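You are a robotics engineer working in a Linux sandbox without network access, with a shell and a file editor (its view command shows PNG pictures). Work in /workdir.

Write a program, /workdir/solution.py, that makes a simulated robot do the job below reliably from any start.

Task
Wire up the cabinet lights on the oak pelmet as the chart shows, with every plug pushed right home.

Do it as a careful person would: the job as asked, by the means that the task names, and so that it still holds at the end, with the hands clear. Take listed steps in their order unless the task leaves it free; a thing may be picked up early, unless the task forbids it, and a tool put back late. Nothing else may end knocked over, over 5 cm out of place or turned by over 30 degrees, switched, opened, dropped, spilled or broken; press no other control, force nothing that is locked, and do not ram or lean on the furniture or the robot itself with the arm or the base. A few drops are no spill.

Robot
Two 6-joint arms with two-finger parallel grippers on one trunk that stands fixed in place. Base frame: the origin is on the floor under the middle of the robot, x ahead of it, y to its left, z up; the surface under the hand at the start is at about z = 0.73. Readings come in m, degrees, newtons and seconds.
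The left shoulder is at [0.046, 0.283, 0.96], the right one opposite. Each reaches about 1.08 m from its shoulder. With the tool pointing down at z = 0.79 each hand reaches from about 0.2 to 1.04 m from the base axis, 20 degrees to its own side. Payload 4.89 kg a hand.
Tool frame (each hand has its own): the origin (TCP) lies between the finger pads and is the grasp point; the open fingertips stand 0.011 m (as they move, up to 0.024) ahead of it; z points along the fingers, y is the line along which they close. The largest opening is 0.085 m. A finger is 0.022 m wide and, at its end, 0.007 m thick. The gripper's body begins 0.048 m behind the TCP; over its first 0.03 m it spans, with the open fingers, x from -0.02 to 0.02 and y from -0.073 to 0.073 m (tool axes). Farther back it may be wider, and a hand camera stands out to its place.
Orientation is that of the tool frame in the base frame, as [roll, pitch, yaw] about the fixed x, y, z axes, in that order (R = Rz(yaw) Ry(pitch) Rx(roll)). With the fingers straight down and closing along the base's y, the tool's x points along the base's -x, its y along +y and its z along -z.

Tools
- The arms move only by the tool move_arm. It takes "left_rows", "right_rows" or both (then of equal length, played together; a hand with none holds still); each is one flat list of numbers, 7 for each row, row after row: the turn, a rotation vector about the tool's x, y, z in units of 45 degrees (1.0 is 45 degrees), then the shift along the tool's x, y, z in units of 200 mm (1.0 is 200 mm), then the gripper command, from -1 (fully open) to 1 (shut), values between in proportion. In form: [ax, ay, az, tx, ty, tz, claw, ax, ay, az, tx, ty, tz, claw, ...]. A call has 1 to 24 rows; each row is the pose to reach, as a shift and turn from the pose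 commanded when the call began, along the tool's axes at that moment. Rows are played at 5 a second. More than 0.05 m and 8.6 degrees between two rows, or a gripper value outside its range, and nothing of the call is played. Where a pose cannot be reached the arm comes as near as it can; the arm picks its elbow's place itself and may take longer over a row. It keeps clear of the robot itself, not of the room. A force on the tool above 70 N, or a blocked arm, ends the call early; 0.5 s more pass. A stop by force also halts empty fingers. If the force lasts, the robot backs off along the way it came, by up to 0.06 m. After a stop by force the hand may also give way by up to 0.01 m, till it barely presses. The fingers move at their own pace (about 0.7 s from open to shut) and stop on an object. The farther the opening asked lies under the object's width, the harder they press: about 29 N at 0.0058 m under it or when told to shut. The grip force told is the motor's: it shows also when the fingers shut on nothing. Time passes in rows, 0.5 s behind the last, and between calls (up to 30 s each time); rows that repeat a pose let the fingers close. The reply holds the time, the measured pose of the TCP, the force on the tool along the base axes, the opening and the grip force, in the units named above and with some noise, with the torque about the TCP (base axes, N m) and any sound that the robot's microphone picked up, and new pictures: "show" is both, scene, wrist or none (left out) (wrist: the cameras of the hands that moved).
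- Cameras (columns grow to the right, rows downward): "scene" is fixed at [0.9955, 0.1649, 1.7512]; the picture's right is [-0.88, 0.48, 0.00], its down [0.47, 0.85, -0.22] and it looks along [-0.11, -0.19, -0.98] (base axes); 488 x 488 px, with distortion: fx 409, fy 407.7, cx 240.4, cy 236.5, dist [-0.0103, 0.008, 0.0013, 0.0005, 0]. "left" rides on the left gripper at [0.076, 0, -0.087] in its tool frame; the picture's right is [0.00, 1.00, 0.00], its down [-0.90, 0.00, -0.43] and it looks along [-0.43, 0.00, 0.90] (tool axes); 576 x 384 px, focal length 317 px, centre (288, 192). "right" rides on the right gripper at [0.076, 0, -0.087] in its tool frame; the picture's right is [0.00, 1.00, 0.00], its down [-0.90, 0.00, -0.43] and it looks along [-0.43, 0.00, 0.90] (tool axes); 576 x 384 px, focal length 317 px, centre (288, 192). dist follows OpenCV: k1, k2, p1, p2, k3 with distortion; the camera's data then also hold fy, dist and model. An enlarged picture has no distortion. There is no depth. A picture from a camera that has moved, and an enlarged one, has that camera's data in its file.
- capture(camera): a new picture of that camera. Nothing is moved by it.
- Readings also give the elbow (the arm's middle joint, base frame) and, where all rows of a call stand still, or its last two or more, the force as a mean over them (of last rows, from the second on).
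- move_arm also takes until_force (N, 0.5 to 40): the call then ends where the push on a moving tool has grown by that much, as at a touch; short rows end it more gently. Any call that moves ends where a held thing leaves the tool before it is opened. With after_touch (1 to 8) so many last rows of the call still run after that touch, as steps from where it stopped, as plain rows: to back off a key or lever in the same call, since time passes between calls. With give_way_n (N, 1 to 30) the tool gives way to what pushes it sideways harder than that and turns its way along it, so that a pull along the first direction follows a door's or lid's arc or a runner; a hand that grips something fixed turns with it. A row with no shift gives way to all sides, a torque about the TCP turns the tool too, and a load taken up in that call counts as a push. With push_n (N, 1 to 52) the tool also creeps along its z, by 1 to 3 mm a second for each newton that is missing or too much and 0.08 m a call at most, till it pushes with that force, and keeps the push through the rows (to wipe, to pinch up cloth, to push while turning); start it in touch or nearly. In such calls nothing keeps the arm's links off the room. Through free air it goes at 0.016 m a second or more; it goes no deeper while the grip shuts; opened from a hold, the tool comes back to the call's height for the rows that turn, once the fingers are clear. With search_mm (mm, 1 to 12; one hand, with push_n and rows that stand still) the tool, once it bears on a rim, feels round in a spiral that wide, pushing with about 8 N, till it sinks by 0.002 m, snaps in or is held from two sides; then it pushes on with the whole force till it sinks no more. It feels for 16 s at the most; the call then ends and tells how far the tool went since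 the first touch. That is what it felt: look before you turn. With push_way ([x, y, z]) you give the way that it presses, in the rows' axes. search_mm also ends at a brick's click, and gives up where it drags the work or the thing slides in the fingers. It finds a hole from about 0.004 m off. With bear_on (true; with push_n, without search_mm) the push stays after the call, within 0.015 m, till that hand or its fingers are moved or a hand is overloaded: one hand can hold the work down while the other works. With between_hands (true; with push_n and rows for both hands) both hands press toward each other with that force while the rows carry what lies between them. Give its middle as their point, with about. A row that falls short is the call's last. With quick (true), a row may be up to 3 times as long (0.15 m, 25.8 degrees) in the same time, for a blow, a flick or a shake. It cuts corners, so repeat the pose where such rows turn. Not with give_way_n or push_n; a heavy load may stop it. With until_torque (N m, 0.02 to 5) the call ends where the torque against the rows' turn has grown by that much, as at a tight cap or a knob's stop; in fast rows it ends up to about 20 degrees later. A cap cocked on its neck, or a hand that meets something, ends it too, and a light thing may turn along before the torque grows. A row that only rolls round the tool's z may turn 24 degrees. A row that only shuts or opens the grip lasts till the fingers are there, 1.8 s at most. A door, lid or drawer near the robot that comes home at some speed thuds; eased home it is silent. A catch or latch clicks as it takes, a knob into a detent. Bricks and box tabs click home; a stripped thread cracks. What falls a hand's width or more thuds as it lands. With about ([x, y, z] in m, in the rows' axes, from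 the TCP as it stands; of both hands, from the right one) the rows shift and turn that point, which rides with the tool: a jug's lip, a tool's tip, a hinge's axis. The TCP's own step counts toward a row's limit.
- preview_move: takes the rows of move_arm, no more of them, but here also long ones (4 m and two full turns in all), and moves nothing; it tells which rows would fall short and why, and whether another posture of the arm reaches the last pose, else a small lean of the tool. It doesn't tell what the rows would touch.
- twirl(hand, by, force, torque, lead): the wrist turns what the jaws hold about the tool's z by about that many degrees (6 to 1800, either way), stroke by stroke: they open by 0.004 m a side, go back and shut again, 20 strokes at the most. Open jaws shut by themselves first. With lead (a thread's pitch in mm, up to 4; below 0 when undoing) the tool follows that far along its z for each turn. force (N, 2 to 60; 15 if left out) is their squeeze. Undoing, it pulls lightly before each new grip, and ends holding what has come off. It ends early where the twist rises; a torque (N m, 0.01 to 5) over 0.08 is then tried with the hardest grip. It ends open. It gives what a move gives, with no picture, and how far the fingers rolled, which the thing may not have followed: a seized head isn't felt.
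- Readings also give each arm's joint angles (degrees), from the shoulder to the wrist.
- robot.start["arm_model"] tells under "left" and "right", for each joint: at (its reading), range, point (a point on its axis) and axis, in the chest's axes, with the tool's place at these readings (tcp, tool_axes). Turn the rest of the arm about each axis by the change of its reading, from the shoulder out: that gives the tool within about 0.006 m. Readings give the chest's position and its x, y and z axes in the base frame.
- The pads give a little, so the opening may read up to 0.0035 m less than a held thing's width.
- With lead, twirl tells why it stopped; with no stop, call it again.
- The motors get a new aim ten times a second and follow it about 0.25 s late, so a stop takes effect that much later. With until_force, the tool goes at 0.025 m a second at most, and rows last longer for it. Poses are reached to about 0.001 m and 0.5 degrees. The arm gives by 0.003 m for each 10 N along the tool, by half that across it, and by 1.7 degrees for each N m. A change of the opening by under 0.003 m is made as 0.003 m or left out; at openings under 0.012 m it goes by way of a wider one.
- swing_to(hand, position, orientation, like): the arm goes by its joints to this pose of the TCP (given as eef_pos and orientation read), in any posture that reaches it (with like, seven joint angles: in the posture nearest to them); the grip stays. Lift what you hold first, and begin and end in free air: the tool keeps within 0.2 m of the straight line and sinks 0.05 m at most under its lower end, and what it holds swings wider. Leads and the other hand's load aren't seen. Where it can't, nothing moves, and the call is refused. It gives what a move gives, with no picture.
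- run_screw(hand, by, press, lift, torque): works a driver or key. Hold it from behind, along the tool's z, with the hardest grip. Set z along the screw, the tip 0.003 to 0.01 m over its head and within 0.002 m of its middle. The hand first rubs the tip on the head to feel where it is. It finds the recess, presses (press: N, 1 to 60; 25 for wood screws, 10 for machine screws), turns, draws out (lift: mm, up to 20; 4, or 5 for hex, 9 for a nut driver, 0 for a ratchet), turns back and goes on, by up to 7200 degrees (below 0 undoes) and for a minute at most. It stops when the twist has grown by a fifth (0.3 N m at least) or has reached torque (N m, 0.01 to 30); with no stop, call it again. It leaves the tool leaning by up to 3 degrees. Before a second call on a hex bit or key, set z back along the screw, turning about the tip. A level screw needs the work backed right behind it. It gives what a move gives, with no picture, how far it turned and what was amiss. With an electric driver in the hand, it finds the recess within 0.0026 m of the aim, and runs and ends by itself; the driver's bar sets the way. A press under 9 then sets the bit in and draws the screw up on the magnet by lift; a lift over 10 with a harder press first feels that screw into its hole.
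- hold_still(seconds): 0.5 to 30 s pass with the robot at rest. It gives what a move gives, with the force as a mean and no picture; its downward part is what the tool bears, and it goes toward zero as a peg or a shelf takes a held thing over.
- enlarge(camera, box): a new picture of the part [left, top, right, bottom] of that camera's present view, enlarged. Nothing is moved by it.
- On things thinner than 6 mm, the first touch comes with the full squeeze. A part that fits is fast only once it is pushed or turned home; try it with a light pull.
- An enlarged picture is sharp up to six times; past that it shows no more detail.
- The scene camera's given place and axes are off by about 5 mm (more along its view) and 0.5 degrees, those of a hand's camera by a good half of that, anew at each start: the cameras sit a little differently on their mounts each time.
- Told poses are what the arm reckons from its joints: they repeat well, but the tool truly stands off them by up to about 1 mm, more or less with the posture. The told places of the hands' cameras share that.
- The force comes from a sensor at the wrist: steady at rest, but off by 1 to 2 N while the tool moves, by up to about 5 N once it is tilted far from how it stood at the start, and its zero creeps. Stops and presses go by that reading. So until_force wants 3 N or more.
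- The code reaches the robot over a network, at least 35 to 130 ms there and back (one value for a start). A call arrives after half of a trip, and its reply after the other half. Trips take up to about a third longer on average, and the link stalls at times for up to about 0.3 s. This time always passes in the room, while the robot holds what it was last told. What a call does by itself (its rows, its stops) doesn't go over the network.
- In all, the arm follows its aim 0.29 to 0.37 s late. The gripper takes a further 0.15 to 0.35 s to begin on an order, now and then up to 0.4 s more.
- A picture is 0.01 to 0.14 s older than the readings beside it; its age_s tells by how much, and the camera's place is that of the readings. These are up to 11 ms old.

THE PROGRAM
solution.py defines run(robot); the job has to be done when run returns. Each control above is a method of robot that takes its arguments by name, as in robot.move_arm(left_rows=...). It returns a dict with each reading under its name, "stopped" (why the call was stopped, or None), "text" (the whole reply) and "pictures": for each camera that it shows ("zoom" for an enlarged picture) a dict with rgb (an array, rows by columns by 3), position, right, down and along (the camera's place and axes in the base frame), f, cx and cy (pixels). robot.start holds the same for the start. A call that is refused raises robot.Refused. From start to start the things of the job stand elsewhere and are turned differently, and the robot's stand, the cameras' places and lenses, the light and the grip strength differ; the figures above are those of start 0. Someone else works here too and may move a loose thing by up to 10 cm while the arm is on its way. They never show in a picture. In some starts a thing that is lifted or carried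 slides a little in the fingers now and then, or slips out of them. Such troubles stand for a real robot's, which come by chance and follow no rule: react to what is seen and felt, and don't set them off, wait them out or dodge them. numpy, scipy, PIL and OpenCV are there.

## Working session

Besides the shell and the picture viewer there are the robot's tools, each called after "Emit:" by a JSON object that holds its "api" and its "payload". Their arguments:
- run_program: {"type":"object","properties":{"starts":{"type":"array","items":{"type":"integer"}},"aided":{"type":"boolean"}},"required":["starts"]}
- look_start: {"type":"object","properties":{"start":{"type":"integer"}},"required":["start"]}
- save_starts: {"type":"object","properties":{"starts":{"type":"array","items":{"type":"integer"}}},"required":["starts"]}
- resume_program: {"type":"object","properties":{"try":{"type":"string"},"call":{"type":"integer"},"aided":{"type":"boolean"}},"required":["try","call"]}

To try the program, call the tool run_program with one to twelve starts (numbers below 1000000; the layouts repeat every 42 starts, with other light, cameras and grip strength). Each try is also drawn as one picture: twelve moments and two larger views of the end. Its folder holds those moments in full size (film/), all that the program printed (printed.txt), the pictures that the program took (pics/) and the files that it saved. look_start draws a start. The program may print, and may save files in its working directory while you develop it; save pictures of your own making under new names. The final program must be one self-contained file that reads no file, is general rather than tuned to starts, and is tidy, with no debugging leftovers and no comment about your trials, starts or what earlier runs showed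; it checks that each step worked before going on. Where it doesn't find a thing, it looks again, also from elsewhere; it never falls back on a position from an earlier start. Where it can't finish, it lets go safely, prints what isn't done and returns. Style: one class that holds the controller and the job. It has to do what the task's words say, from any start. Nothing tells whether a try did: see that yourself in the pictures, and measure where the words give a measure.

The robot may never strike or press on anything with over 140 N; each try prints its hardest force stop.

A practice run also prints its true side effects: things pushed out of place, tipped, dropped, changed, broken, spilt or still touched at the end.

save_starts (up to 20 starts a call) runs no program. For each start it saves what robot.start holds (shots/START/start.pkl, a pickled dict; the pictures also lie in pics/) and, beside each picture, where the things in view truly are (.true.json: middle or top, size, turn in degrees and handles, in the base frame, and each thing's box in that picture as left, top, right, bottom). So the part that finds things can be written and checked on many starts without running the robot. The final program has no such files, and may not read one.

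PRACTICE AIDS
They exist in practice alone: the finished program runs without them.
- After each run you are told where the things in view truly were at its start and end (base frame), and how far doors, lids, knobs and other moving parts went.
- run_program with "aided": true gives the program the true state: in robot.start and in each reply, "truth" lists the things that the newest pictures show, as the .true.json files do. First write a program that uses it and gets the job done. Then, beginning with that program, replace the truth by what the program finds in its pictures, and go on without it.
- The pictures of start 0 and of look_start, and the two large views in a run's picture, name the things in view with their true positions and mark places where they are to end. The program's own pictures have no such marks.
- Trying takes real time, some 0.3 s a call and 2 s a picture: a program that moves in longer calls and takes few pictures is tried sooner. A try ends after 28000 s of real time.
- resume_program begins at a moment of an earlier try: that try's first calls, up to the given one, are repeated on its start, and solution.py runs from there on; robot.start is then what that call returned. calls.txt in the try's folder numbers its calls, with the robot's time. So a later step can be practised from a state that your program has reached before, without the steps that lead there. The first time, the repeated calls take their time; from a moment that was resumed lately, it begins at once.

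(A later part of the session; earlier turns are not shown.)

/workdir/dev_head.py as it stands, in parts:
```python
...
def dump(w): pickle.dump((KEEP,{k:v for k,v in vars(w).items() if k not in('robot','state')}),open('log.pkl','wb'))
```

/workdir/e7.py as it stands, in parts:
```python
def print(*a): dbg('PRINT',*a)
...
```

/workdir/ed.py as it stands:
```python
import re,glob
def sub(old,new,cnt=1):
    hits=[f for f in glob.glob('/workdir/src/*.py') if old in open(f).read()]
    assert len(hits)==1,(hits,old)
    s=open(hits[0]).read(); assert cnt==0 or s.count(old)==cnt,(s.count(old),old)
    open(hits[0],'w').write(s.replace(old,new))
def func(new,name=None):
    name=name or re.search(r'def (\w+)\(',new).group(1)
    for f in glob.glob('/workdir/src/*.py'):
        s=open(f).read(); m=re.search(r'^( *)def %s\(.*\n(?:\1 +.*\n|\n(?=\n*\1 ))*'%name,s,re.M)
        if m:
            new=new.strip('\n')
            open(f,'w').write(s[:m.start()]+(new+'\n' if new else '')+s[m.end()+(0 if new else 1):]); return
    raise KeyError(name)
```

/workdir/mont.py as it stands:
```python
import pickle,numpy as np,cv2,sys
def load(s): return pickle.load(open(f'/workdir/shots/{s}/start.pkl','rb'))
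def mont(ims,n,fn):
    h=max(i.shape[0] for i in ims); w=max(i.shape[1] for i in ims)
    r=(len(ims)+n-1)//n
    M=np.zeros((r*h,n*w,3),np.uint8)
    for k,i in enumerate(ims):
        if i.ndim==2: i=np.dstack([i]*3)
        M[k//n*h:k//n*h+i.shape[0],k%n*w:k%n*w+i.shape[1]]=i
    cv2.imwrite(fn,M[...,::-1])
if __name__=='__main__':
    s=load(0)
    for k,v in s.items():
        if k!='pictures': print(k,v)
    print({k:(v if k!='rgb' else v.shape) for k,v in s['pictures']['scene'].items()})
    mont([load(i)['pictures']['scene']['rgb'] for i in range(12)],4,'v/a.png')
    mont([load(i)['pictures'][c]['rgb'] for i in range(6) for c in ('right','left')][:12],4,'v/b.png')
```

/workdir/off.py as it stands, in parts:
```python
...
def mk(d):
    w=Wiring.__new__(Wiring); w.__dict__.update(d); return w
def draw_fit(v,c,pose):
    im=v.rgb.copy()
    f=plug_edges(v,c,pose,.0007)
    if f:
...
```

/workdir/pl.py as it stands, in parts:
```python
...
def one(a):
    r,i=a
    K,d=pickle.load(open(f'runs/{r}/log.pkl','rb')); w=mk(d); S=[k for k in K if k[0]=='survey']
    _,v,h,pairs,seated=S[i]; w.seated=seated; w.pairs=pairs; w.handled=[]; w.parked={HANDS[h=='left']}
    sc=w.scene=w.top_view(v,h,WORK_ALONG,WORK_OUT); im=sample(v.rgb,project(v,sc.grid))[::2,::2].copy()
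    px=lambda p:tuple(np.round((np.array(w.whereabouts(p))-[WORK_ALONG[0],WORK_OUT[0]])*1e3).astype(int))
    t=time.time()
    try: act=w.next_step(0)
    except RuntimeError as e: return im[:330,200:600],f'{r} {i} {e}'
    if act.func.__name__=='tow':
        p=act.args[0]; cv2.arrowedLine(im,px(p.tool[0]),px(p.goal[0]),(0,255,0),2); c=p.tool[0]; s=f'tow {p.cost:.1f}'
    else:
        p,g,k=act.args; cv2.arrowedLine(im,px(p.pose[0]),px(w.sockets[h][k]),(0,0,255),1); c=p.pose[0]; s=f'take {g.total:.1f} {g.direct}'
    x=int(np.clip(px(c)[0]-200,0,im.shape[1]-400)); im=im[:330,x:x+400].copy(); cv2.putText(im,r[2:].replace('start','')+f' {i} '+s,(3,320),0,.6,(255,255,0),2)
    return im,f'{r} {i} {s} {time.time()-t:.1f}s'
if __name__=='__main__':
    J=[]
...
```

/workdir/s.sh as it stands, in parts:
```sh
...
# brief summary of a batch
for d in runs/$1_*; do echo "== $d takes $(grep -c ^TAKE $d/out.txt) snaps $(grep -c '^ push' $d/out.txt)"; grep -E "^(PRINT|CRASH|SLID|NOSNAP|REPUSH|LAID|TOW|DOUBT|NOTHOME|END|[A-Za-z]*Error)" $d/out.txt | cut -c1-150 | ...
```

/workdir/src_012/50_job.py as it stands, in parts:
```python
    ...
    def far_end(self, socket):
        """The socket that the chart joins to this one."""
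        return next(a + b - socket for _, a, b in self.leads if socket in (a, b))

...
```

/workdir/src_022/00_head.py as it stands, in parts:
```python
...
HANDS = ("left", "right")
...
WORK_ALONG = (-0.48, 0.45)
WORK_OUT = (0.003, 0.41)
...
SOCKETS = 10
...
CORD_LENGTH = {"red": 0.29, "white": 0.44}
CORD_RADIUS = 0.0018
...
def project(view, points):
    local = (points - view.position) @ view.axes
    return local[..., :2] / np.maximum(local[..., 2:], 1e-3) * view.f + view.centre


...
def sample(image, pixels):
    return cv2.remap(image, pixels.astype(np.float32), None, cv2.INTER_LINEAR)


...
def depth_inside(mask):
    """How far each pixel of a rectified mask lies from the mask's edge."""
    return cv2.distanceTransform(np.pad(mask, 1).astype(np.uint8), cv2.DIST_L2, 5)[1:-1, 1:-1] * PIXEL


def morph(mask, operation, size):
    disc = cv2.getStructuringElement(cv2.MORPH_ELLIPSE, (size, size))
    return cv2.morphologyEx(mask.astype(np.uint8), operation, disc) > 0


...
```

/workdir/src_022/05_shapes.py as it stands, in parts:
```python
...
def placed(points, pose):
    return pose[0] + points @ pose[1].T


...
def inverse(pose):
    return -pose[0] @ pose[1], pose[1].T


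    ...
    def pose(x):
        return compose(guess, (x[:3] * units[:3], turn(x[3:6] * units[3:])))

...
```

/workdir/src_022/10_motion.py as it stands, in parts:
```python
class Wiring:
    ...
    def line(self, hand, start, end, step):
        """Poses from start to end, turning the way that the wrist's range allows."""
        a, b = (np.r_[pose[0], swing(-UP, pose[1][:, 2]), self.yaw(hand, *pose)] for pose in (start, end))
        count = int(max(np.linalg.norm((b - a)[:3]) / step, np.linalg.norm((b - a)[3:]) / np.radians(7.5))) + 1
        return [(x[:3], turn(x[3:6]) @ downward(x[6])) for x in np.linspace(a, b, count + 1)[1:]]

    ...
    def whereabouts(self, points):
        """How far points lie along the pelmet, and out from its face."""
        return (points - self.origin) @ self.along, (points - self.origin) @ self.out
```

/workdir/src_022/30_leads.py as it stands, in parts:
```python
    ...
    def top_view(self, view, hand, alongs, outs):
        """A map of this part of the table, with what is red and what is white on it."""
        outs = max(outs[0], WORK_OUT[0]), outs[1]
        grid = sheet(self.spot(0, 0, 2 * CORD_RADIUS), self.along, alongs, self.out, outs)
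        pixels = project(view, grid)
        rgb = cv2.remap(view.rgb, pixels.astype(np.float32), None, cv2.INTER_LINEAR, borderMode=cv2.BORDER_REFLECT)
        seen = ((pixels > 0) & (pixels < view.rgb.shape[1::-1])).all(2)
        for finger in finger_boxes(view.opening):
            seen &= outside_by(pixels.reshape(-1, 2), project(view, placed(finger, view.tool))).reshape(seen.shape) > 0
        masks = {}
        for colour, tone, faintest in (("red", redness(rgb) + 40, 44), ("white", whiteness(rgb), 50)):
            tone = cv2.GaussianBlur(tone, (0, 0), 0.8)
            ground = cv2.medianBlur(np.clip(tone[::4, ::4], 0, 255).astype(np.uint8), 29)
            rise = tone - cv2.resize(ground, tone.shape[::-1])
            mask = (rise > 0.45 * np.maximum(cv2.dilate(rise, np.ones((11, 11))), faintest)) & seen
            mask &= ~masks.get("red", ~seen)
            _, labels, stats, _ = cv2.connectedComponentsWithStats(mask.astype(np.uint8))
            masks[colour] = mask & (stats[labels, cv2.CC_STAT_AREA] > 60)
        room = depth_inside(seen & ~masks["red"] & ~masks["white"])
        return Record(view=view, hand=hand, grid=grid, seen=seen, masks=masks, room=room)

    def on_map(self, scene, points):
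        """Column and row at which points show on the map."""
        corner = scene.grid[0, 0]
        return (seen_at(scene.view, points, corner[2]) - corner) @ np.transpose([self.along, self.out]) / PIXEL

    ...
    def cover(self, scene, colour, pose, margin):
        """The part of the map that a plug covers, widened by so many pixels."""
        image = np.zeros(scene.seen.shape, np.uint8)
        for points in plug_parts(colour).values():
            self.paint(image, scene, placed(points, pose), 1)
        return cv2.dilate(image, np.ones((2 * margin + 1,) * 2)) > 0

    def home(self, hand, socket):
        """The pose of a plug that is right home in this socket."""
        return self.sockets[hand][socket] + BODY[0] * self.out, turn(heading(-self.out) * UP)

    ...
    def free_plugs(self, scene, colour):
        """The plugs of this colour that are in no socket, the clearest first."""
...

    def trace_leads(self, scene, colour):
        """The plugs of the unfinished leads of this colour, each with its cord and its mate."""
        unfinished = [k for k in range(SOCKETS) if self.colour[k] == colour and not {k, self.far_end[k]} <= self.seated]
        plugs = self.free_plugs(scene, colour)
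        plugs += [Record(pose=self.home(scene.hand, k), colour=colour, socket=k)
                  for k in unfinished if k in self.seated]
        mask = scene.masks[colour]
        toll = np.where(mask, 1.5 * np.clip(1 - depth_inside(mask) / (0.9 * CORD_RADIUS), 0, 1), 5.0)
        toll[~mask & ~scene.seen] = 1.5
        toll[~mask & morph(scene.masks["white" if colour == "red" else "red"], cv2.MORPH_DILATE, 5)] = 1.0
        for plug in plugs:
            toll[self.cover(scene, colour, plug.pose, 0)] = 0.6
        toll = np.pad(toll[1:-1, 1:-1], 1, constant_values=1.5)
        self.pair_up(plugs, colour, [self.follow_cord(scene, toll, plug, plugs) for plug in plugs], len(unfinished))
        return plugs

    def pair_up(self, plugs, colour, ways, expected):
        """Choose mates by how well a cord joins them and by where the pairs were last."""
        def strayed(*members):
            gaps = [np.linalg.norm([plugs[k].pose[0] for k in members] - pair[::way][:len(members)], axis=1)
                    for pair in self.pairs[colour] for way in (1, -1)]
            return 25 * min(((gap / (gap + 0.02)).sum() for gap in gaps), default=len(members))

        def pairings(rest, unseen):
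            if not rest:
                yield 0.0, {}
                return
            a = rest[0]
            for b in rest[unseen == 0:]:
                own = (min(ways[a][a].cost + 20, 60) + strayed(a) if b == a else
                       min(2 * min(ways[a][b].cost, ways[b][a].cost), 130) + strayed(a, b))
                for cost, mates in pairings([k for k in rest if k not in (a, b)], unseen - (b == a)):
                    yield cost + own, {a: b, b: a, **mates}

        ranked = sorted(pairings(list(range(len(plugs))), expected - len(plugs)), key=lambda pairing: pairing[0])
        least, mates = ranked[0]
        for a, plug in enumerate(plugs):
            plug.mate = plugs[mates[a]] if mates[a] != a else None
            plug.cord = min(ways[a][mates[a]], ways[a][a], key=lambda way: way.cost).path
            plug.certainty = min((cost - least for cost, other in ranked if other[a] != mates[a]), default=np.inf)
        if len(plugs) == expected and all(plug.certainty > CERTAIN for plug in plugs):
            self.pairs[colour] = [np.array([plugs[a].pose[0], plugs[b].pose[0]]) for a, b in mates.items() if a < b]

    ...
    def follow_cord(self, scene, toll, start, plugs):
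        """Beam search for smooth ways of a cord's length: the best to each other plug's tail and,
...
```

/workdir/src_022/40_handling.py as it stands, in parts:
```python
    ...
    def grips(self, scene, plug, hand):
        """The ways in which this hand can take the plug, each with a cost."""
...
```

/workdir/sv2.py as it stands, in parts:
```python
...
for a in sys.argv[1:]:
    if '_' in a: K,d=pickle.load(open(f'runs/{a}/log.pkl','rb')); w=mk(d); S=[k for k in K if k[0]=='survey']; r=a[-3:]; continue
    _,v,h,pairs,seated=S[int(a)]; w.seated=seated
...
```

View /workdir/v/a.png

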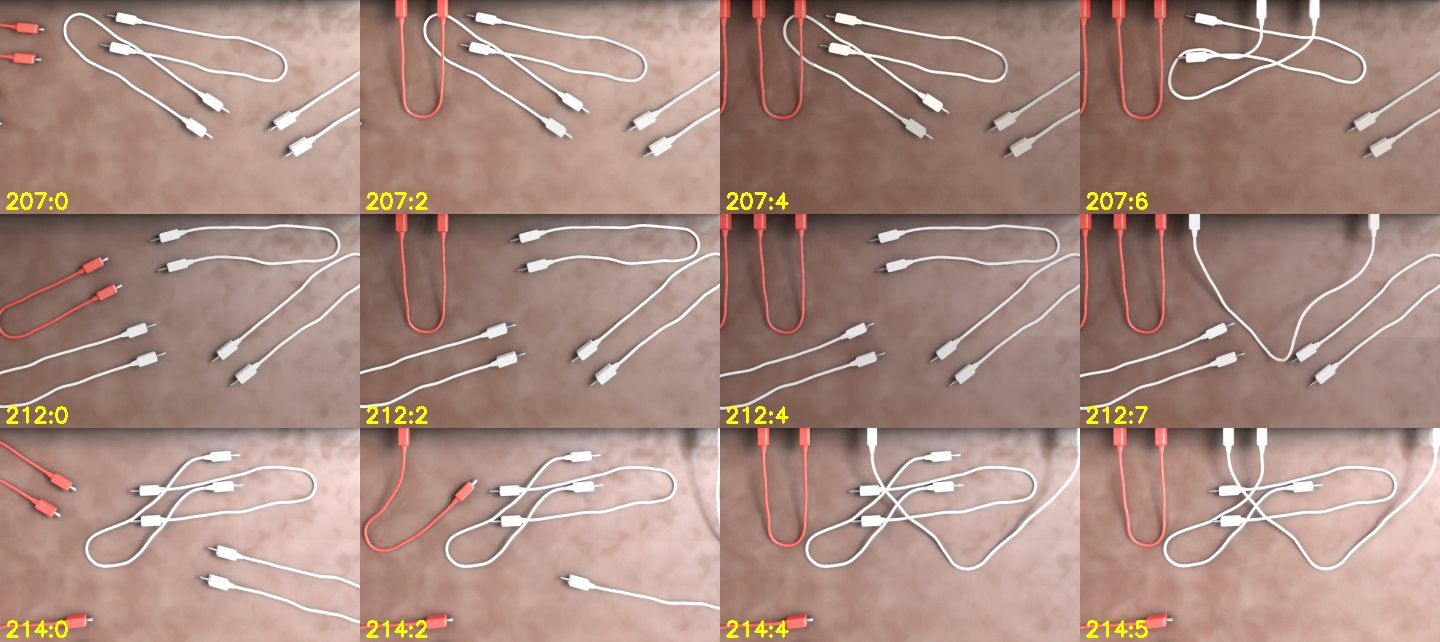

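```bash
cd /workdir && cat > /tmp/st.py <<'EOF'
from off import *
from multiprocessing import Pool
def one(r):
    try: K,d=pickle.load(open(f'{r}/log.pkl','rb'))
    except Exception as e: return []
    w=mk(d); S=[k for k in K if k[0]=='survey']; out=[]; done=set()
    if not S or len(S[0])!=5: return []
    for i,(_,v,h,pairs,seated) in enumerate(S):
        new=[(a,w.far_end[a]) for a in seated if w.far_end[a] in seated and a<w.far_end[a] and a not in done]
        if not new: continue
        w.seated=seated; sc=w.top_view(v,h,WORK_ALONG,WORK_OUT)
        for a,b in new:
            done.add(a); c=w.colour[a]
            plugs=[Record(pose=w.home(h,k),colour=c,socket=k) for k in (a,b)]
            mask=sc.masks[c]
            toll = np.where(mask, 1.5 * np.clip(1 - depth_inside(mask) / (0.9 * CORD_RADIUS), 0, 1), 5.0)
            toll[~mask & ~sc.seen] = 1.5
            toll[~mask & morph(sc.masks["white" if c == "red" else "red"], cv2.MORPH_DILATE, 5)] = 1.0
            way=min(w.follow_cord(sc,toll,plugs[0],plugs)[1],w.follow_cord(sc,toll,plugs[1],plugs)[0],key=lambda x:x.cost)
            out.append((r,i,a,b,way.cost,np.array(w.whereabouts(way.path)).T,w.whereabouts(w.sockets['left'])[0]))
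    return out
if __name__=='__main__':
    R=sorted(glob.glob('runs/01[2-7]_*')+glob.glob('runs/02[02]_*'))
    with Pool(2) as p: O=sum(p.map(one,R),[])
    pickle.dump(O,open('loops.pkl','wb')); print(len(R),len(O))
    ims=[]
    for a in (0,2,4,5,6):
        im=np.full((330,700,3),255,np.uint8)
        for o in O:
            if o[2]==a and o[4]<90:
                mid=(o[6][o[2]]+o[6][o[3]])/2
                cv2.polylines(im,[np.round((o[5]-[mid,0])*1000+[350,0]).astype(np.int32)],False,tuple(int(x) for x in np.random.randint(0,200,3)),1)
        for y in (100,200,300): cv2.line(im,(0,y),(700,y),(200,200,200))
        for x in range(50,700,100): cv2.line(im,(x,0),(x,330),(200,200,200))
        cv2.putText(im,f'{a} n={sum(o[2]==a for o in O)}',(5,320),0,.7,(0,0,0),2); ims.append(im)
    mont(ims,2,'v/a.png')
    print(np.percentile([o[4] for o in O],[10,50,75,90,95,99]))
EOF
time PYTHONPATH=. python /tmp/st.py
```

```text
Traceback (most recent call last):
  File "/tmp/st.py", line 1, in <module>
    from off import *
  File "/workdir/off.py", line 2, in <module>
    exec(''.join(open(f).read() for f in sorted(glob.glob('/workdir/src/*.py'))))
    ~~~~^^^^^^^^^^^^^^^^^^^^^^^^^^^^^^^^^^^^^^^^^^^^^^^^^^^^^^^^^^^^^^^^^^^^^^^^^
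  File "<string>", line 6, in <module>
ModuleNotFoundError: No module named 'cv2'

real	0m0.058s
user	0m0.046s
sys	0m0.012s
```

View /workdir/v/a.png

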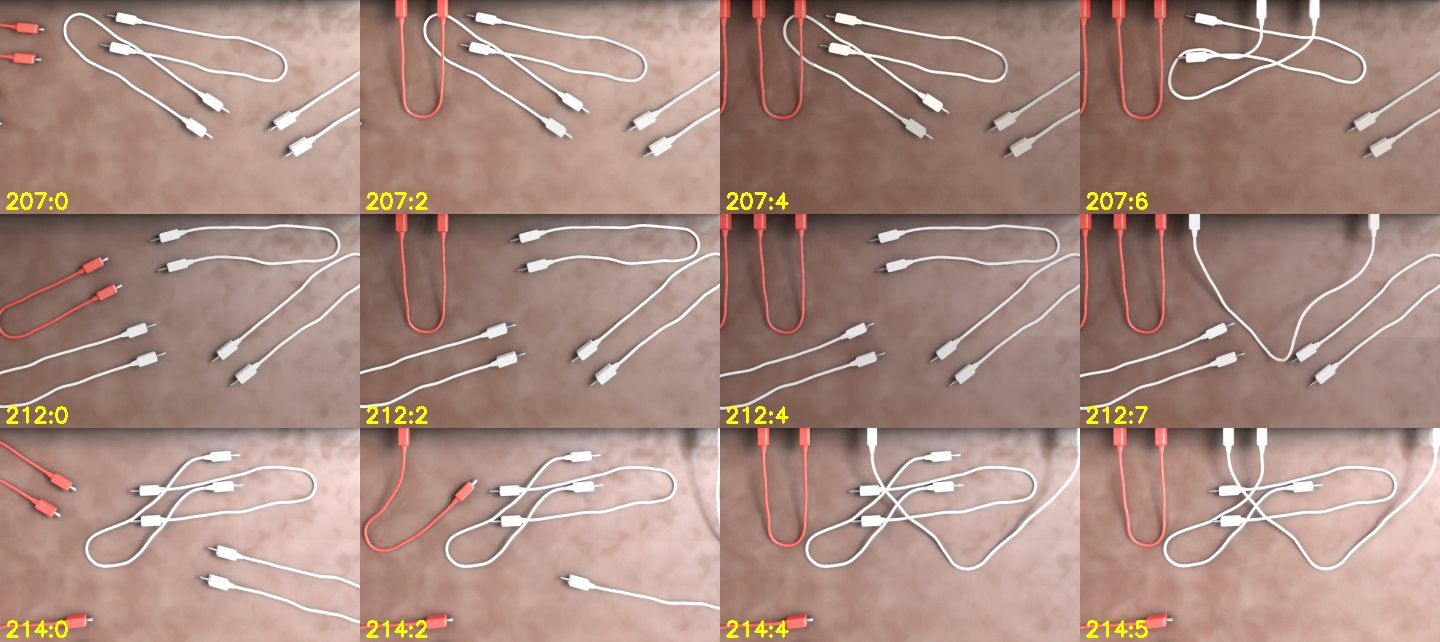

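```bash
cd /workdir && cp /tmp/st.py st.py && time python st.py
```

```text
multiprocessing.pool.RemoteTraceback: 
"""
Traceback (most recent call last):
  File "/workdir/st.py", line 9, in one
    new=[(a,w.far_end[a]) for a in seated if w.far_end[a] in seated and a<w.far_end[a] and a not in done]
                                             ^^^^^^^^^
AttributeError: 'Wiring' object has no attribute 'far_end'
"""

The above exception was the direct cause of the following exception:

Traceback (most recent call last):
  File "/workdir/st.py", line 24, in <module>
    with Pool(2) as p: O=sum(p.map(one,R),[])
                             ~~~~~^^^^^^^
AttributeError: 'Wiring' object has no attribute 'far_end'

real	2m27.955s
user	4m24.848s
sys	0m16.513s
```

View /workdir/v/a.png

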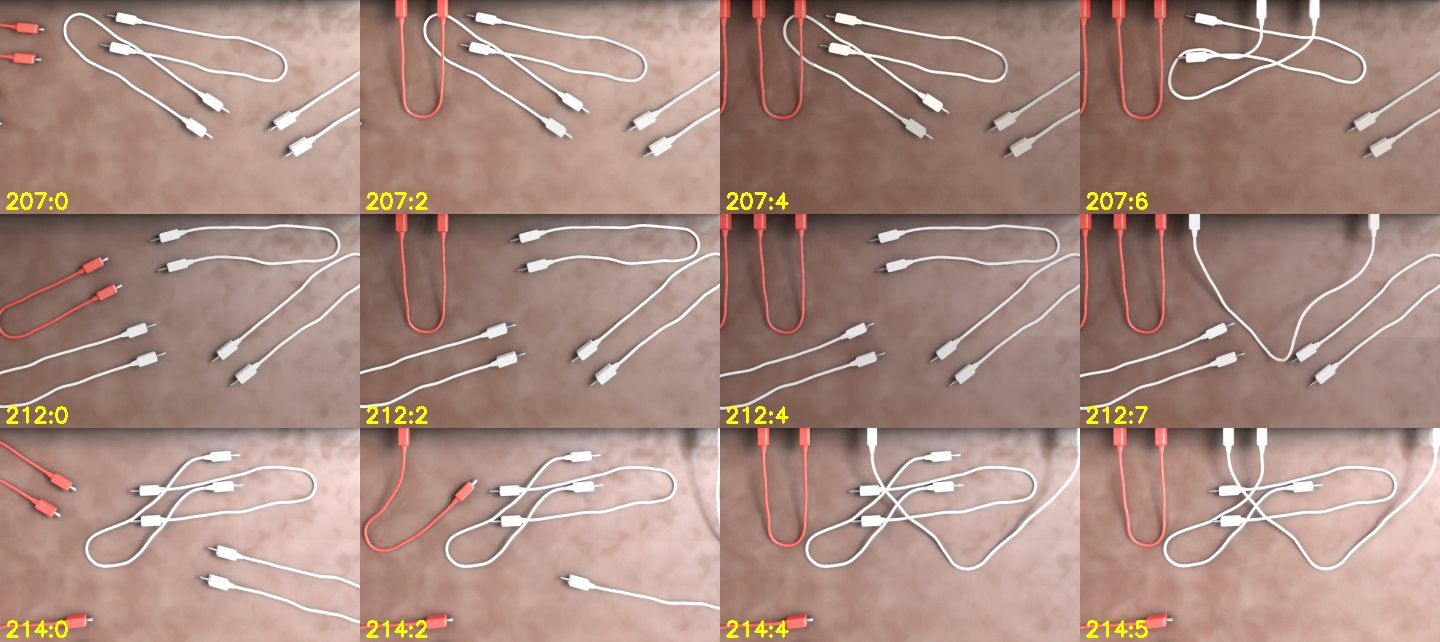

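```bash
cd /workdir && python - <<'EOF'
s=open('off.py').read()
s=s.replace("w.__dict__.update(d); return w","w.__dict__.update(d)\n    if not hasattr(w,'far_end'):\n        w.far_end={0:1,1:0,2:3,3:2,4:8,8:4,5:9,9:5,6:7,7:6}; w.colour={k:'red' if k<4 else 'white' for k in range(10)}\n    return w")
open('off.py','w').write(s)
EOF
time python st.py
```

```text
59 222
[   8.6598   14.3604   19.0843   28.3774   36.6675 1716.6062]
real	3m7.194s
user	5m32.072s
sys	0m21.608s
```

View /workdir/v/a.png

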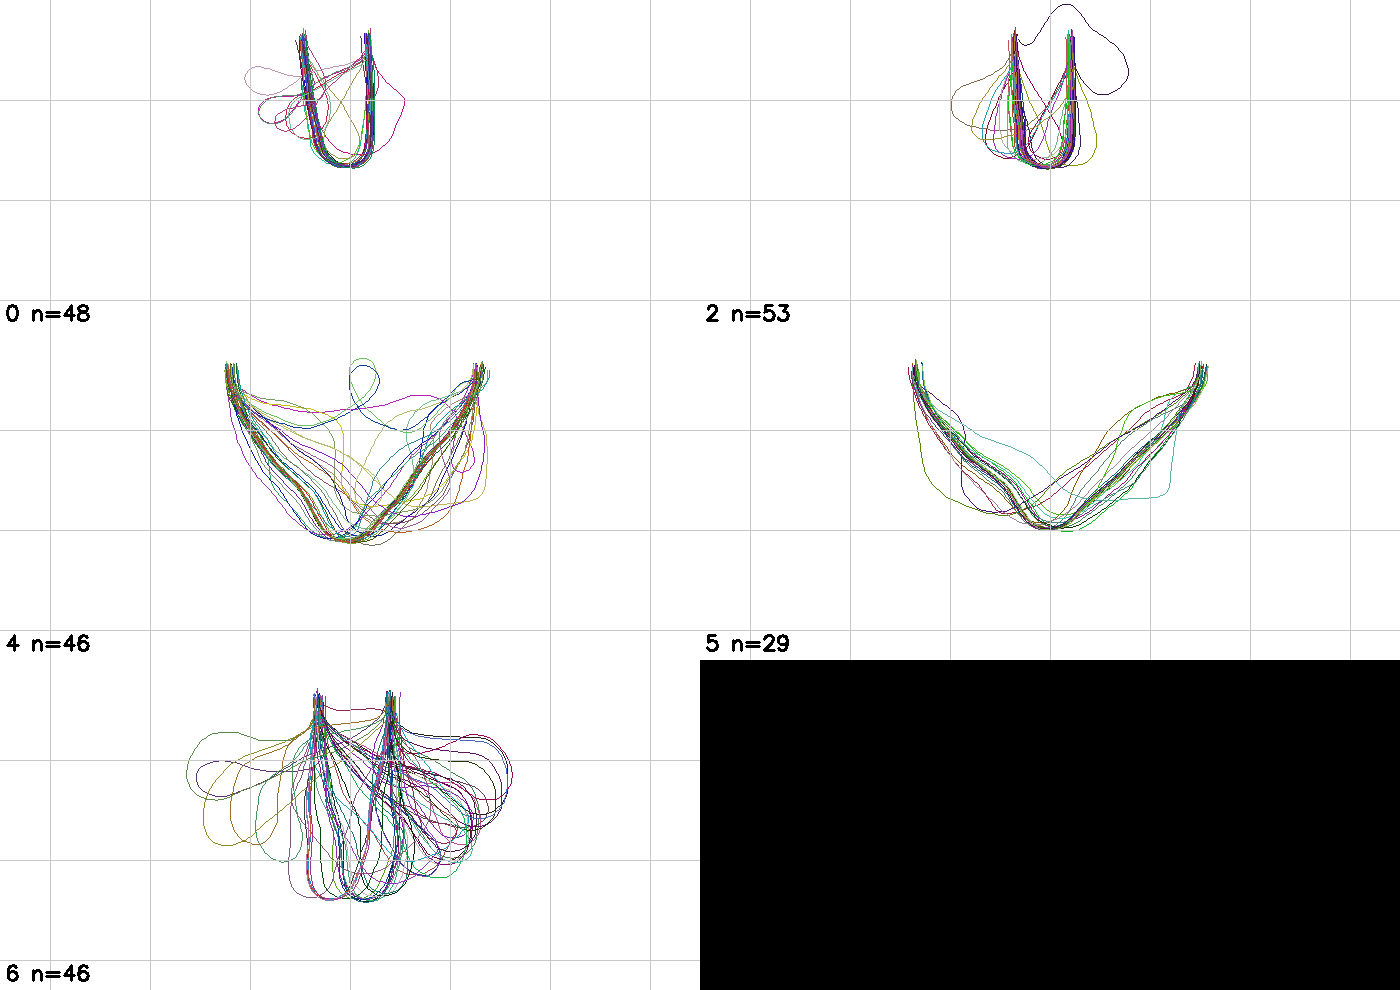

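```bash
cd /workdir && cat > st2.py <<'EOF'
from off import *
from multiprocessing import Pool
def one(r):
    K,d=pickle.load(open(f'{r}/log.pkl','rb')); w=mk(d); S=[k for k in K if k[0]=='survey']
    v,h=S[0][1:3]; w.seated=set(); w.pairs={c:[] for c in CORD_LENGTH}; w.handled=[]
    sc=w.scene=w.top_view(v,h,WORK_ALONG,WORK_OUT); P=w.trace_leads(sc,'red')+w.trace_leads(sc,'white')
    out=[dict(c=p.colour,at=np.array(w.whereabouts(p.pose[0])),mate=p.mate and [q is p.mate for q in P].index(True),cert=p.certainty,cord=np.array(w.whereabouts(p.cord)).T,
              g=min([g.cost for hh in HANDS for g in w.grips(sc,p,hh)],default=99)) for p in P]
    im=cv2.resize(sample(v.rgb,project(v,sc.grid)),None,fx=.17,fy=.17,interpolation=cv2.INTER_AREA)
    return r,out,w.whereabouts(w.sockets['left'])[0],im
if __name__=='__main__':
    best={}
    for r in sorted(glob.glob('runs/*')):
        n=int(r.split('start')[1]); b=int(r[5:8])
        if b in(10,11,12,13,14,15,16,17,20,22):
            try:
                if 'survey 0' in open(r+'/out.txt').read() and '[]' in [l for l in open(r+'/out.txt') if l.startswith('survey 0')][0]: best[n%42]=r
            except Exception: pass
    print(len(best),sorted(set(range(42))-set(best)))
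    with Pool(2) as p: O=p.map(one,[best[k] for k in sorted(best)])
    pickle.dump(dict(zip(sorted(best),O)),open('first.pkl','wb'))
EOF
ls runs | cut -c1-3 | uniq -c | tr '\n' ' '; time python st2.py
```

```text
      1 004       1 005       1 006       3 007       3 008       6 009       2 010       2 011       4 012       4 013      12 014       1 015       2 016      12 017       1 018       1 019      12 020       1 021      12 022       1 023 42 []
real	3m21.270s
user	5m41.096s
sys	0m7.378s
```

```bash
cd /workdir && cat > st3.py <<'EOF'
from off import *
L=pickle.load(open('loops.pkl','rb')); F=pickle.load(open('first.pkl','rb'))
pairs={0:1,2:3,4:8,5:9,6:7}
loops={a:[o[5]-[(o[6][o[2]]+o[6][o[3]])/2,0] for o in L if o[2]==a and o[4]<90] for a in pairs}
def risk(a,row,p):
    q=p-[(row[a]+row[pairs[a]])/2,0]
    return np.mean([np.interp(np.linalg.norm(l-q,axis=1).min(),[.012,.035],[1,0]) for l in loops[a]])
ims=[]
for n,(r,P,row,im) in F.items():
    leads=[(i,p['mate']) for i,p in enumerate(P) if p['mate'] is None or i<p['mate']]
    R=[l for l in leads if P[l[0]]['c']=='red']; W=[l for l in leads if P[l[0]]['c']=='white']
    if len(R)!=2 or len(W)!=3: print(n,'odd',leads); continue
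    leads=R+W
    c={(a,j):sum(risk(a,row,P[k]['at']) for k in l if k is not None) for a in pairs for j,l in enumerate(leads)}
    res=sorted((sum(c[asg[i],j] for i,j in itertools.combinations(order,2)),[(j,asg[j]) for j in order]) for ra in itertools.permutations((0,2)) for wa in itertools.permutations((4,5,6)) for asg in [ra+wa] for order in itertools.permutations(range(5)))
    o=open(r+'/out.txt').read()
    print(n,r[5:],'best %.2f median %.2f'%(res[0][0],res[len(res)//2][0]),'tows',o.count('\nTOW'),'laid',o.count('\nLAID'),'hard grips',[round(p['g']) for p in P if p['g']>5])
    im=im[:,40:300].copy(); cv2.putText(im,'%d %.1f'%(n,res[0][0]),(3,130),0,.5,(255,255,0),2); ims.append(im)
mont(ims,6,'v/a.png')
EOF
python st3.py
```

```text
0 017_start168 best 0.21 median 2.13 tows 1 laid 1 hard grips []
1 022_start211 best 0.21 median 1.63 tows 0 laid 0 hard grips [99]
2 022_start212 best 0.23 median 2.13 tows 2 laid 0 hard grips [10]
3 022_start213 best 1.21 median 2.56 tows 0 laid 1 hard grips [12]
4 022_start214 best 0.87 median 2.60 tows 10 laid 1 hard grips [5, 10, 6, 28, 28, 6]
5 022_start215 best 0.19 median 1.69 tows 0 laid 0 hard grips [6, 8]
6 017_start174 best 0.72 median 2.15 tows 0 laid 0 hard grips [28, 29, 9]
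7 017_start175 best 0.00 median 1.61 tows 0 laid 1 hard grips [8, 5]
8 022_start218 best 0.46 median 2.09 tows 0 laid 0 hard grips []
9 022_start219 best 0.35 median 2.01 tows 1 laid 0 hard grips [14]
10 016_start136 best 0.11 median 1.82 tows 1 laid 1 hard grips [7]
11 014_start137 best 0.10 median 1.95 tows 5 laid 1 hard grips [9, 28, 6]
12 014_start138 best 0.37 median 3.05 tows 2 laid 1 hard grips [99, 9, 7, 7]
13 014_start139 best 0.48 median 2.48 tows 1 laid 0 hard grips [12, 8, 6]
14 014_start140 best 0.60 median 2.96 tows 0 laid 0 hard grips [6, 28]
15 014_start141 best 0.33 median 2.29 tows 0 laid 1 hard grips [8]
16 014_start142 best 0.66 median 2.12 tows 0 laid 1 hard grips [7]
17 022_start227 best 0.21 median 1.66 tows 1 laid 1 hard grips [10]
18 017_start186 best 0.44 median 2.48 tows 0 laid 2 hard grips []
19 017_start187 best 0.48 median 2.45 tows 0 laid 1 hard grips [10, 8]
20 017_start146 best 0.01 median 1.61 tows 0 laid 2 hard grips [9, 8, 6]
21 017_start189 best 0.33 median 2.14 tows 2 laid 0 hard grips []
22 017_start190 best 0.87 median 2.89 tows 0 laid 1 hard grips [9, 9, 26]
23 017_start191 best 0.01 median 1.45 tows 1 laid 0 hard grips [99]
24 017_start192 best 0.90 median 2.50 tows 0 laid 1 hard grips [8]
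25 017_start193 best 0.05 median 1.77 tows 0 laid 0 hard grips []
26 020_start194 best 0.62 median 3.00 tows 3 laid 2 hard grips [8]
27 020_start195 best 0.54 median 1.96 tows 0 laid 0 hard grips []
28 020_start196 best 0.03 median 1.74 tows 1 laid 0 hard grips [8]
29 020_start197 best 0.35 median 2.11 tows 0 laid 0 hard grips [6, 6]
30 020_start198 best 0.41 median 2.29 tows 1 laid 0 hard grips [10, 9]
31 020_start199 best 0.56 median 2.21 tows 0 laid 1 hard grips [8, 10]
32 020_start200 best 0.32 median 3.10 tows 3 laid 0 hard grips [8, 5]
33 020_start201 best 0.15 median 2.10 tows 1 laid 2 hard grips [6]
34 020_start202 best 0.89 median 2.59 tows 0 laid 1 hard grips [7, 6]
35 020_start203 best 0.15 median 2.22 tows 1 laid 0 hard grips [7]
36 022_start246 best 0.01 median 1.96 tows 1 laid 0 hard grips [9]
37 020_start205 best 0.15 median 1.04 tows 0 laid 0 hard grips []
38 020_start206 best 0.60 median 2.31 tows 1 laid 0 hard grips [13]
39 022_start207 best 0.57 median 2.86 tows 22 laid 2 hard grips [6, 11, 8]
40 022_start208 best 0.03 median 2.53 tows 0 laid 0 hard grips [7, 6]
41 022_start209 best 0.25 median 2.08 tows 1 laid 0 hard grips [8]
```

View /workdir/v/a.png

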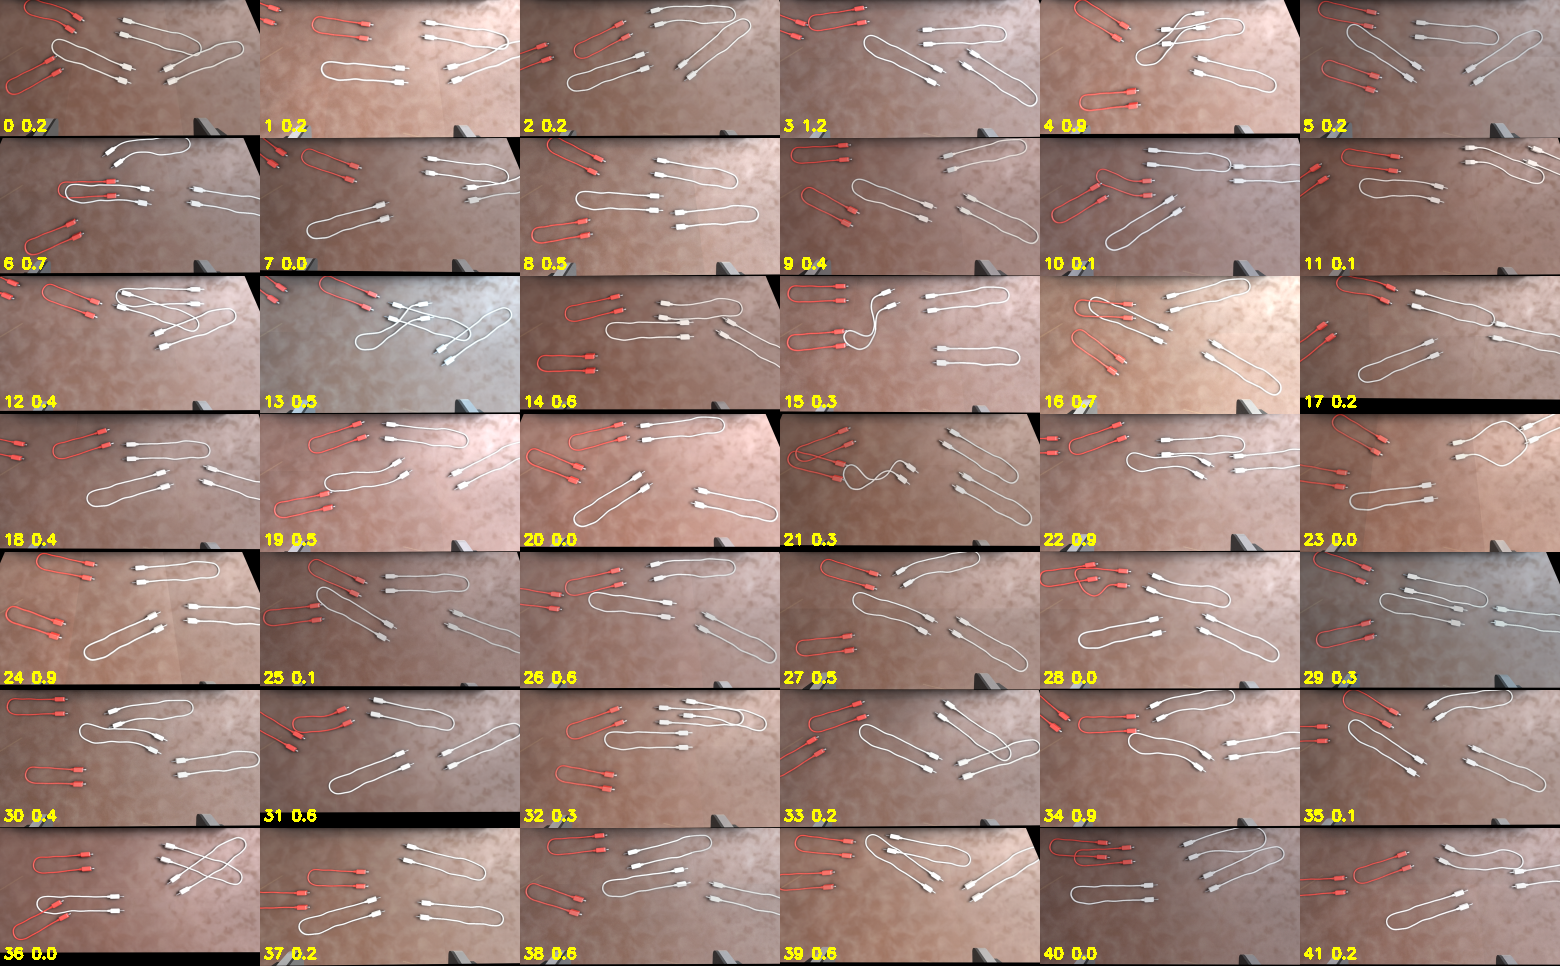

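```bash
cd /workdir && cat > p.py <<'EOF'
from ed import *
func('''
    def trace_leads(self, scene, colour):
        """The plugs of the unfinished leads of this colour, each with its cord and its mate.
        The cords of the finished ones are entered in the map."""
        sockets = [k for k in range(SOCKETS) if self.colour[k] == colour]
        finished = [k for k in sockets if {k, self.far_end[k]} <= self.seated]
        seated = {k: Record(pose=self.home(scene.hand, k), colour=colour, socket=k) for k in self.seated & {*sockets}}
        plugs = self.free_plugs(scene, colour) + [plug for k, plug in seated.items() if k not in finished]
        mask = scene.masks[colour]
        toll = np.where(mask, 1.5 * np.clip(1 - depth_inside(mask) / (0.9 * CORD_RADIUS), 0, 1), 5.0)
        toll[~mask & ~scene.seen] = 1.5
        toll[~mask & morph(scene.masks["white" if colour == "red" else "red"], cv2.MORPH_DILATE, 5)] = 1.0
        for plug in plugs:
            toll[self.cover(scene, colour, plug.pose, 0)] = 0.6
        toll = np.pad(toll[1:-1, 1:-1], 1, constant_values=1.5)
        for ends in [[seated[k], seated[self.far_end[k]]] for k in finished if k < self.far_end[k]]:
            scene.loops.append(self.joining([self.follow_cord(scene, toll, end, ends) for end in ends], 0, 1).path)
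        for loop in scene.loops:
            line = [np.round(self.on_map(scene, loop)).astype(np.int32)]
            toll = np.maximum(toll, cv2.polylines(np.zeros_like(toll), line, False, 1.0, 6))
        ways = [self.follow_cord(scene, toll, plug, plugs) for plug in plugs]
        self.pair_up(plugs, colour, ways, len(sockets) - len(finished))
        return plugs

    @staticmethod
    def joining(ways, a, b):
        """The way from plug a to plug b, as traced from whichever end gave the better one."""
        return min(ways[a][b], Record(cost=ways[b][a].cost, path=ways[b][a].path[::-1]), key=lambda way: way.cost)
''')
sub('min(2 * min(ways[a][b].cost, ways[b][a].cost), 130)','min(2 * self.joining(ways, a, b).cost, 130)')
sub('''            plug.cord = min(ways[a][mates[a]], ways[a][a], key=lambda way: way.cost).path
''','''            whole = self.joining(ways, a, mates[a])
            plug.cord = (whole if whole.cost < ways[a][a].cost + 60 else ways[a][a]).path
''')
sub('masks=masks, room=room)','masks=masks, room=room, loops=[])')
EOF
python p.py && cat > t1.py <<'EOF'
from off import *
from multiprocessing import Pool
def one(j):
    a,i=j; K,d=pickle.load(open(f'runs/{a}/log.pkl','rb')); w=mk(d); S=[k for k in K if k[0]=='survey']; r=a[-3:]
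    _,v,h,pairs,seated=S[i]; w.seated=seated; w.pairs=pairs; w.handled=[]
    sc=w.scene=w.top_view(v,h,WORK_ALONG,WORK_OUT); t=time.time(); P=w.trace_leads(sc,'white'); s=f'{r}:{i} {time.time()-t:.1f}s'
    im=(sample(v.rgb,project(v,sc.grid))*.75).astype(np.uint8)
    cols=[(0,255,0),(0,120,255),(255,255,0),(255,0,255),(0,255,255),(255,128,0)]
    for l in sc.loops: cv2.polylines(im,[np.round(w.on_map(sc,l)).astype(np.int32)],False,(0,0,0),2)
    for k,p in enumerate(P):
        for n,q in enumerate(w.on_map(sc,p.cord)[:74:2]): cv2.circle(im,tuple(q.astype(int)),5-n//12,cols[k%6],-1)
        if p.socket is None:
            over=max((abs(placed(o,inverse(p.pose)))<[.019,.009,1]).all(1).sum() for o in [q.cord for q in P]+sc.loops)
            s+=f' | {np.multiply(w.whereabouts(p.pose[0]),1e3).round()} c{p.certainty:.0f} o{over} g{min([g.cost for hh in HANDS for g in w.grips(sc,p,hh)],default=99):.0f}'
    im=cv2.resize(im[:600,560:1680],None,fx=.45,fy=.45,interpolation=cv2.INTER_AREA); cv2.putText(im,f'{r}:{i}',(5,260),0,.7,(255,255,0),2)
    return im,s
if __name__=='__main__':
    J=[]
    for a in sys.argv[1:]:
        if '_' in a: r=a
        else: J.append((r,int(a)))
    with Pool(2) as p: R=p.map(one,J)
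    print('\n'.join(r[1] for r in R)); mont([r[0] for r in R],3,'v/a.png')
EOF
time python t1.py 022_start214 5 7 10 13 022_start207 8 10 13 022_start212 5 8 020_start198 5 020_start200 8 9
```

```text
214:5 4.0s | [109.  84.] c219 o3 g33 | [ 7. 89.] c219 o5 g9 | [  9. 131.] c219 o4 g34
214:7 3.8s | [ 7. 89.] c166 o0 g2 | [110.  84.] c166 o3 g32 | [ 10. 131.] c166 o3 g34
214:10 3.7s | [ 10. 136.] c196 o0 g11 | [ 25. 114.] c196 o0 g47 | [ 7. 90.] c196 o7 g52
214:13 3.7s | [  9. 137.] c157 o0 g20 | [ 18. 118.] c157 o0 g49 | [ 6. 90.] c157 o9 g48
207:8 3.8s | [-26.  30.] cinf o0 g10 | [-38.  82.] cinf o5 g35
207:10 3.8s | [-25.  29.] cinf o13 g10 | [143. 162.] cinf o5 g29
207:13 3.6s | [-25.  30.] cinf o0 g10 | [123. 168.] cinf o6 g32
212:5 3.6s | [-10. 165.] c241 o0 g0 | [34. 34.] c239 o0 g10 | [  3. 204.] c241 o0 g0 | [140. 225.] c239 o0 g0 | [114. 192.] c239 o2 g7
212:8 3.2s | [-10. 165.] c186 o0 g2 | [  4. 204.] c186 o0 g0 | [ 79. 200.] c186 o9 g8
198:5 3.9s | [-17. 104.] c173 o0 g0 | [173. 250.] c173 o0 g0 | [168. 209.] c173 o0 g0
200:8 2.8s | [185.  89.] cinf o1 g20
200:9 3.0s | [186.  89.] cinf o0 g3
real	0m33.919s
user	1m2.668s
sys	0m2.855s
```

View /workdir/v/a.png

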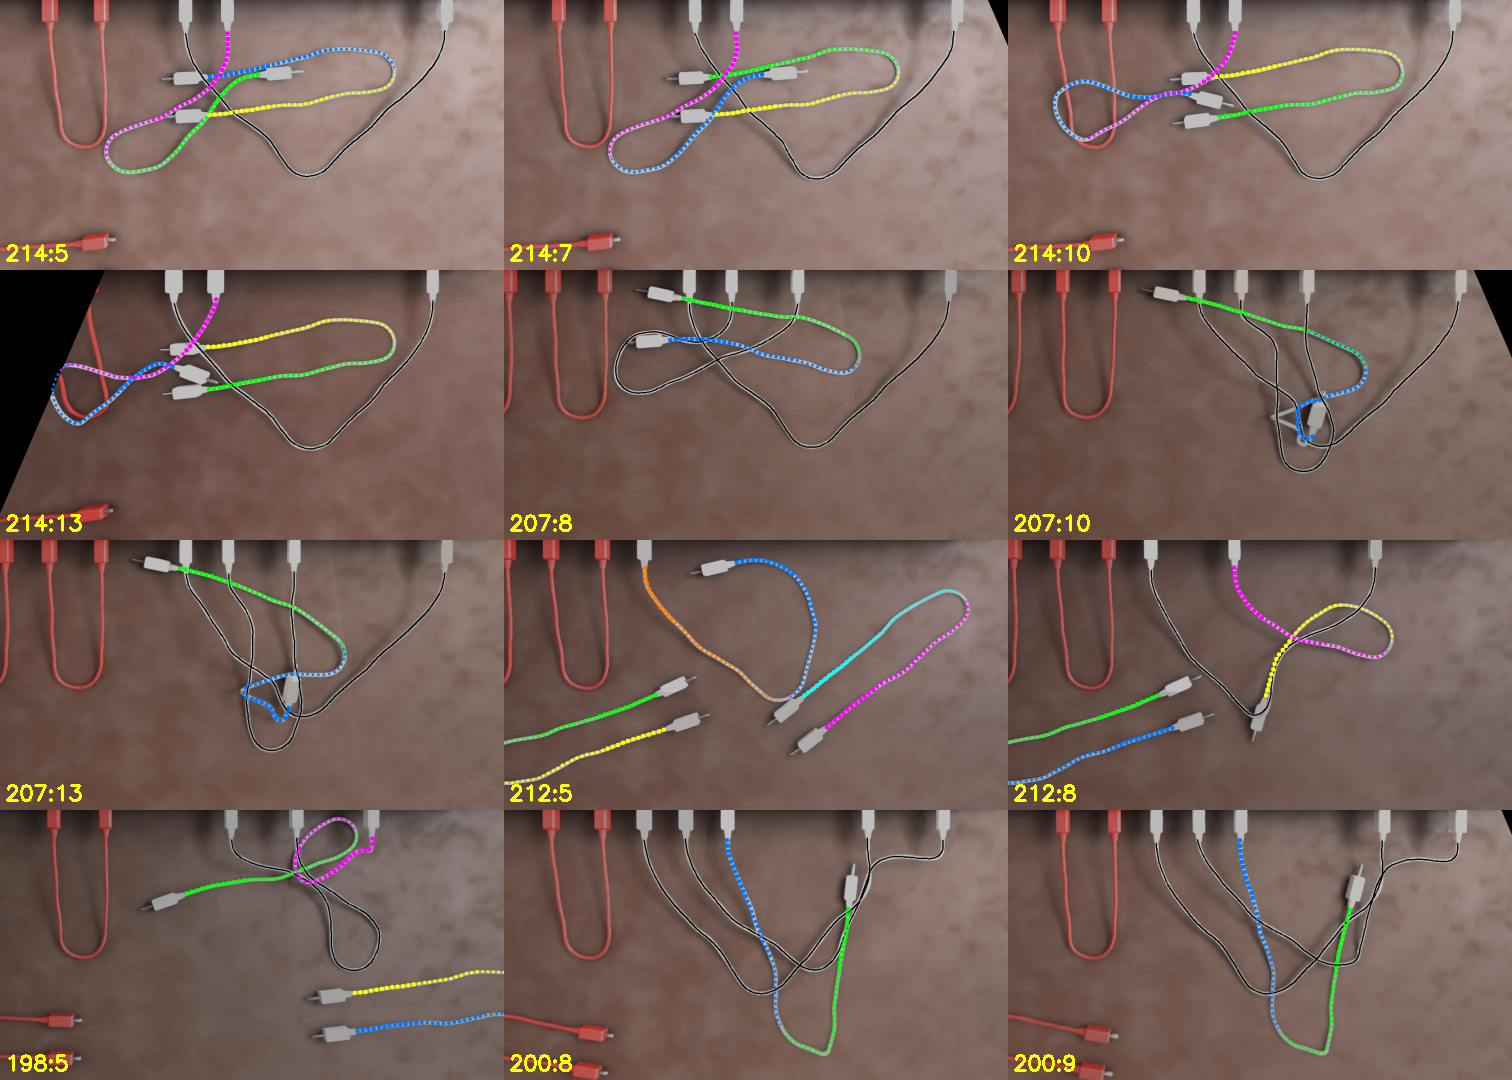

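```bash
cd /workdir && cat > st4.py <<'EOF'
from off import *
import re
from multiprocessing import Pool
def one(r):
    try: K,d=pickle.load(open(f'{r}/log.pkl','rb'))
    except Exception as e: return []
    w=mk(d); S=[k for k in K if k[0]=='survey']; out=[]
    if not S or len(S[0])!=5: return []
    acts={}; i=-1
    for l in open(r+'/out.txt'):
        if l.startswith('survey'): i+=1
        m=re.match(r'TAKE (\w+) \[\s*(\S+)\s+(\S+?)\s*\] -> (\d) (\w+)',l)
        if m: acts[i]=(m[1],np.array([float(m[2]),float(m[3])])/1e3,int(m[4]),m[5])
    wa=lambda p:np.array(w.whereabouts(p)).T
    ps=lambda p:np.r_[wa(p.pose[0]),np.arctan2(p.pose[1][:,0]@w.out,p.pose[1][:,0]@w.along)]
    def look(i,c):
        _,v,h,w.pairs,w.seated=S[i]; w.handled=[]; sc=w.scene=w.top_view(v,h,WORK_ALONG,WORK_OUT); return sc,w.trace_leads(sc,c)
    for i,(c,at,k,hand) in acts.items():
        if i+1>=len(S) or k not in S[i+1][4] or w.far_end[k] in S[i][4]: continue
        try:
            sc,P=look(i,c); p=min(P,key=lambda p:np.linalg.norm(wa(p.pose[0])-at))
            sc,Q=look(i+1,c); q=[q for q in Q if q.socket==k][0]
            over=max((abs(placed(o,inverse(q.mate.pose)))<[.019,.009,1]).all(1).sum() for o in [x.cord for x in Q]+sc.loops)
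            out.append(dict(r=r,i=i,c=c,k=k,hand=hand,p=ps(p),m=ps(p.mate),cord=wa(p.cord),p2=ps(q),m2=ps(q.mate),cord2=wa(q.cord),over=over,row=wa(w.sockets['left'])[:,0],
                g=min([g.cost for hh in HANDS for g in w.grips(sc,q.mate,hh)],default=99)))
        except Exception as e: print(r,i,repr(e))
    return out
if __name__=='__main__':
    R=sorted(glob.glob('runs/01[2-7]_*')+glob.glob('runs/02[02]_*'))
    with Pool(2) as p: O=sum(p.map(one,R,1),[])
    pickle.dump(O,open('firsts.pkl','wb')); print(len(R),len(O))
EOF
time python st4.py
```

```text
Still running in the background as job /tmp/bash_jobs.1000/75d6ca6a1593 (pid 8332).
```

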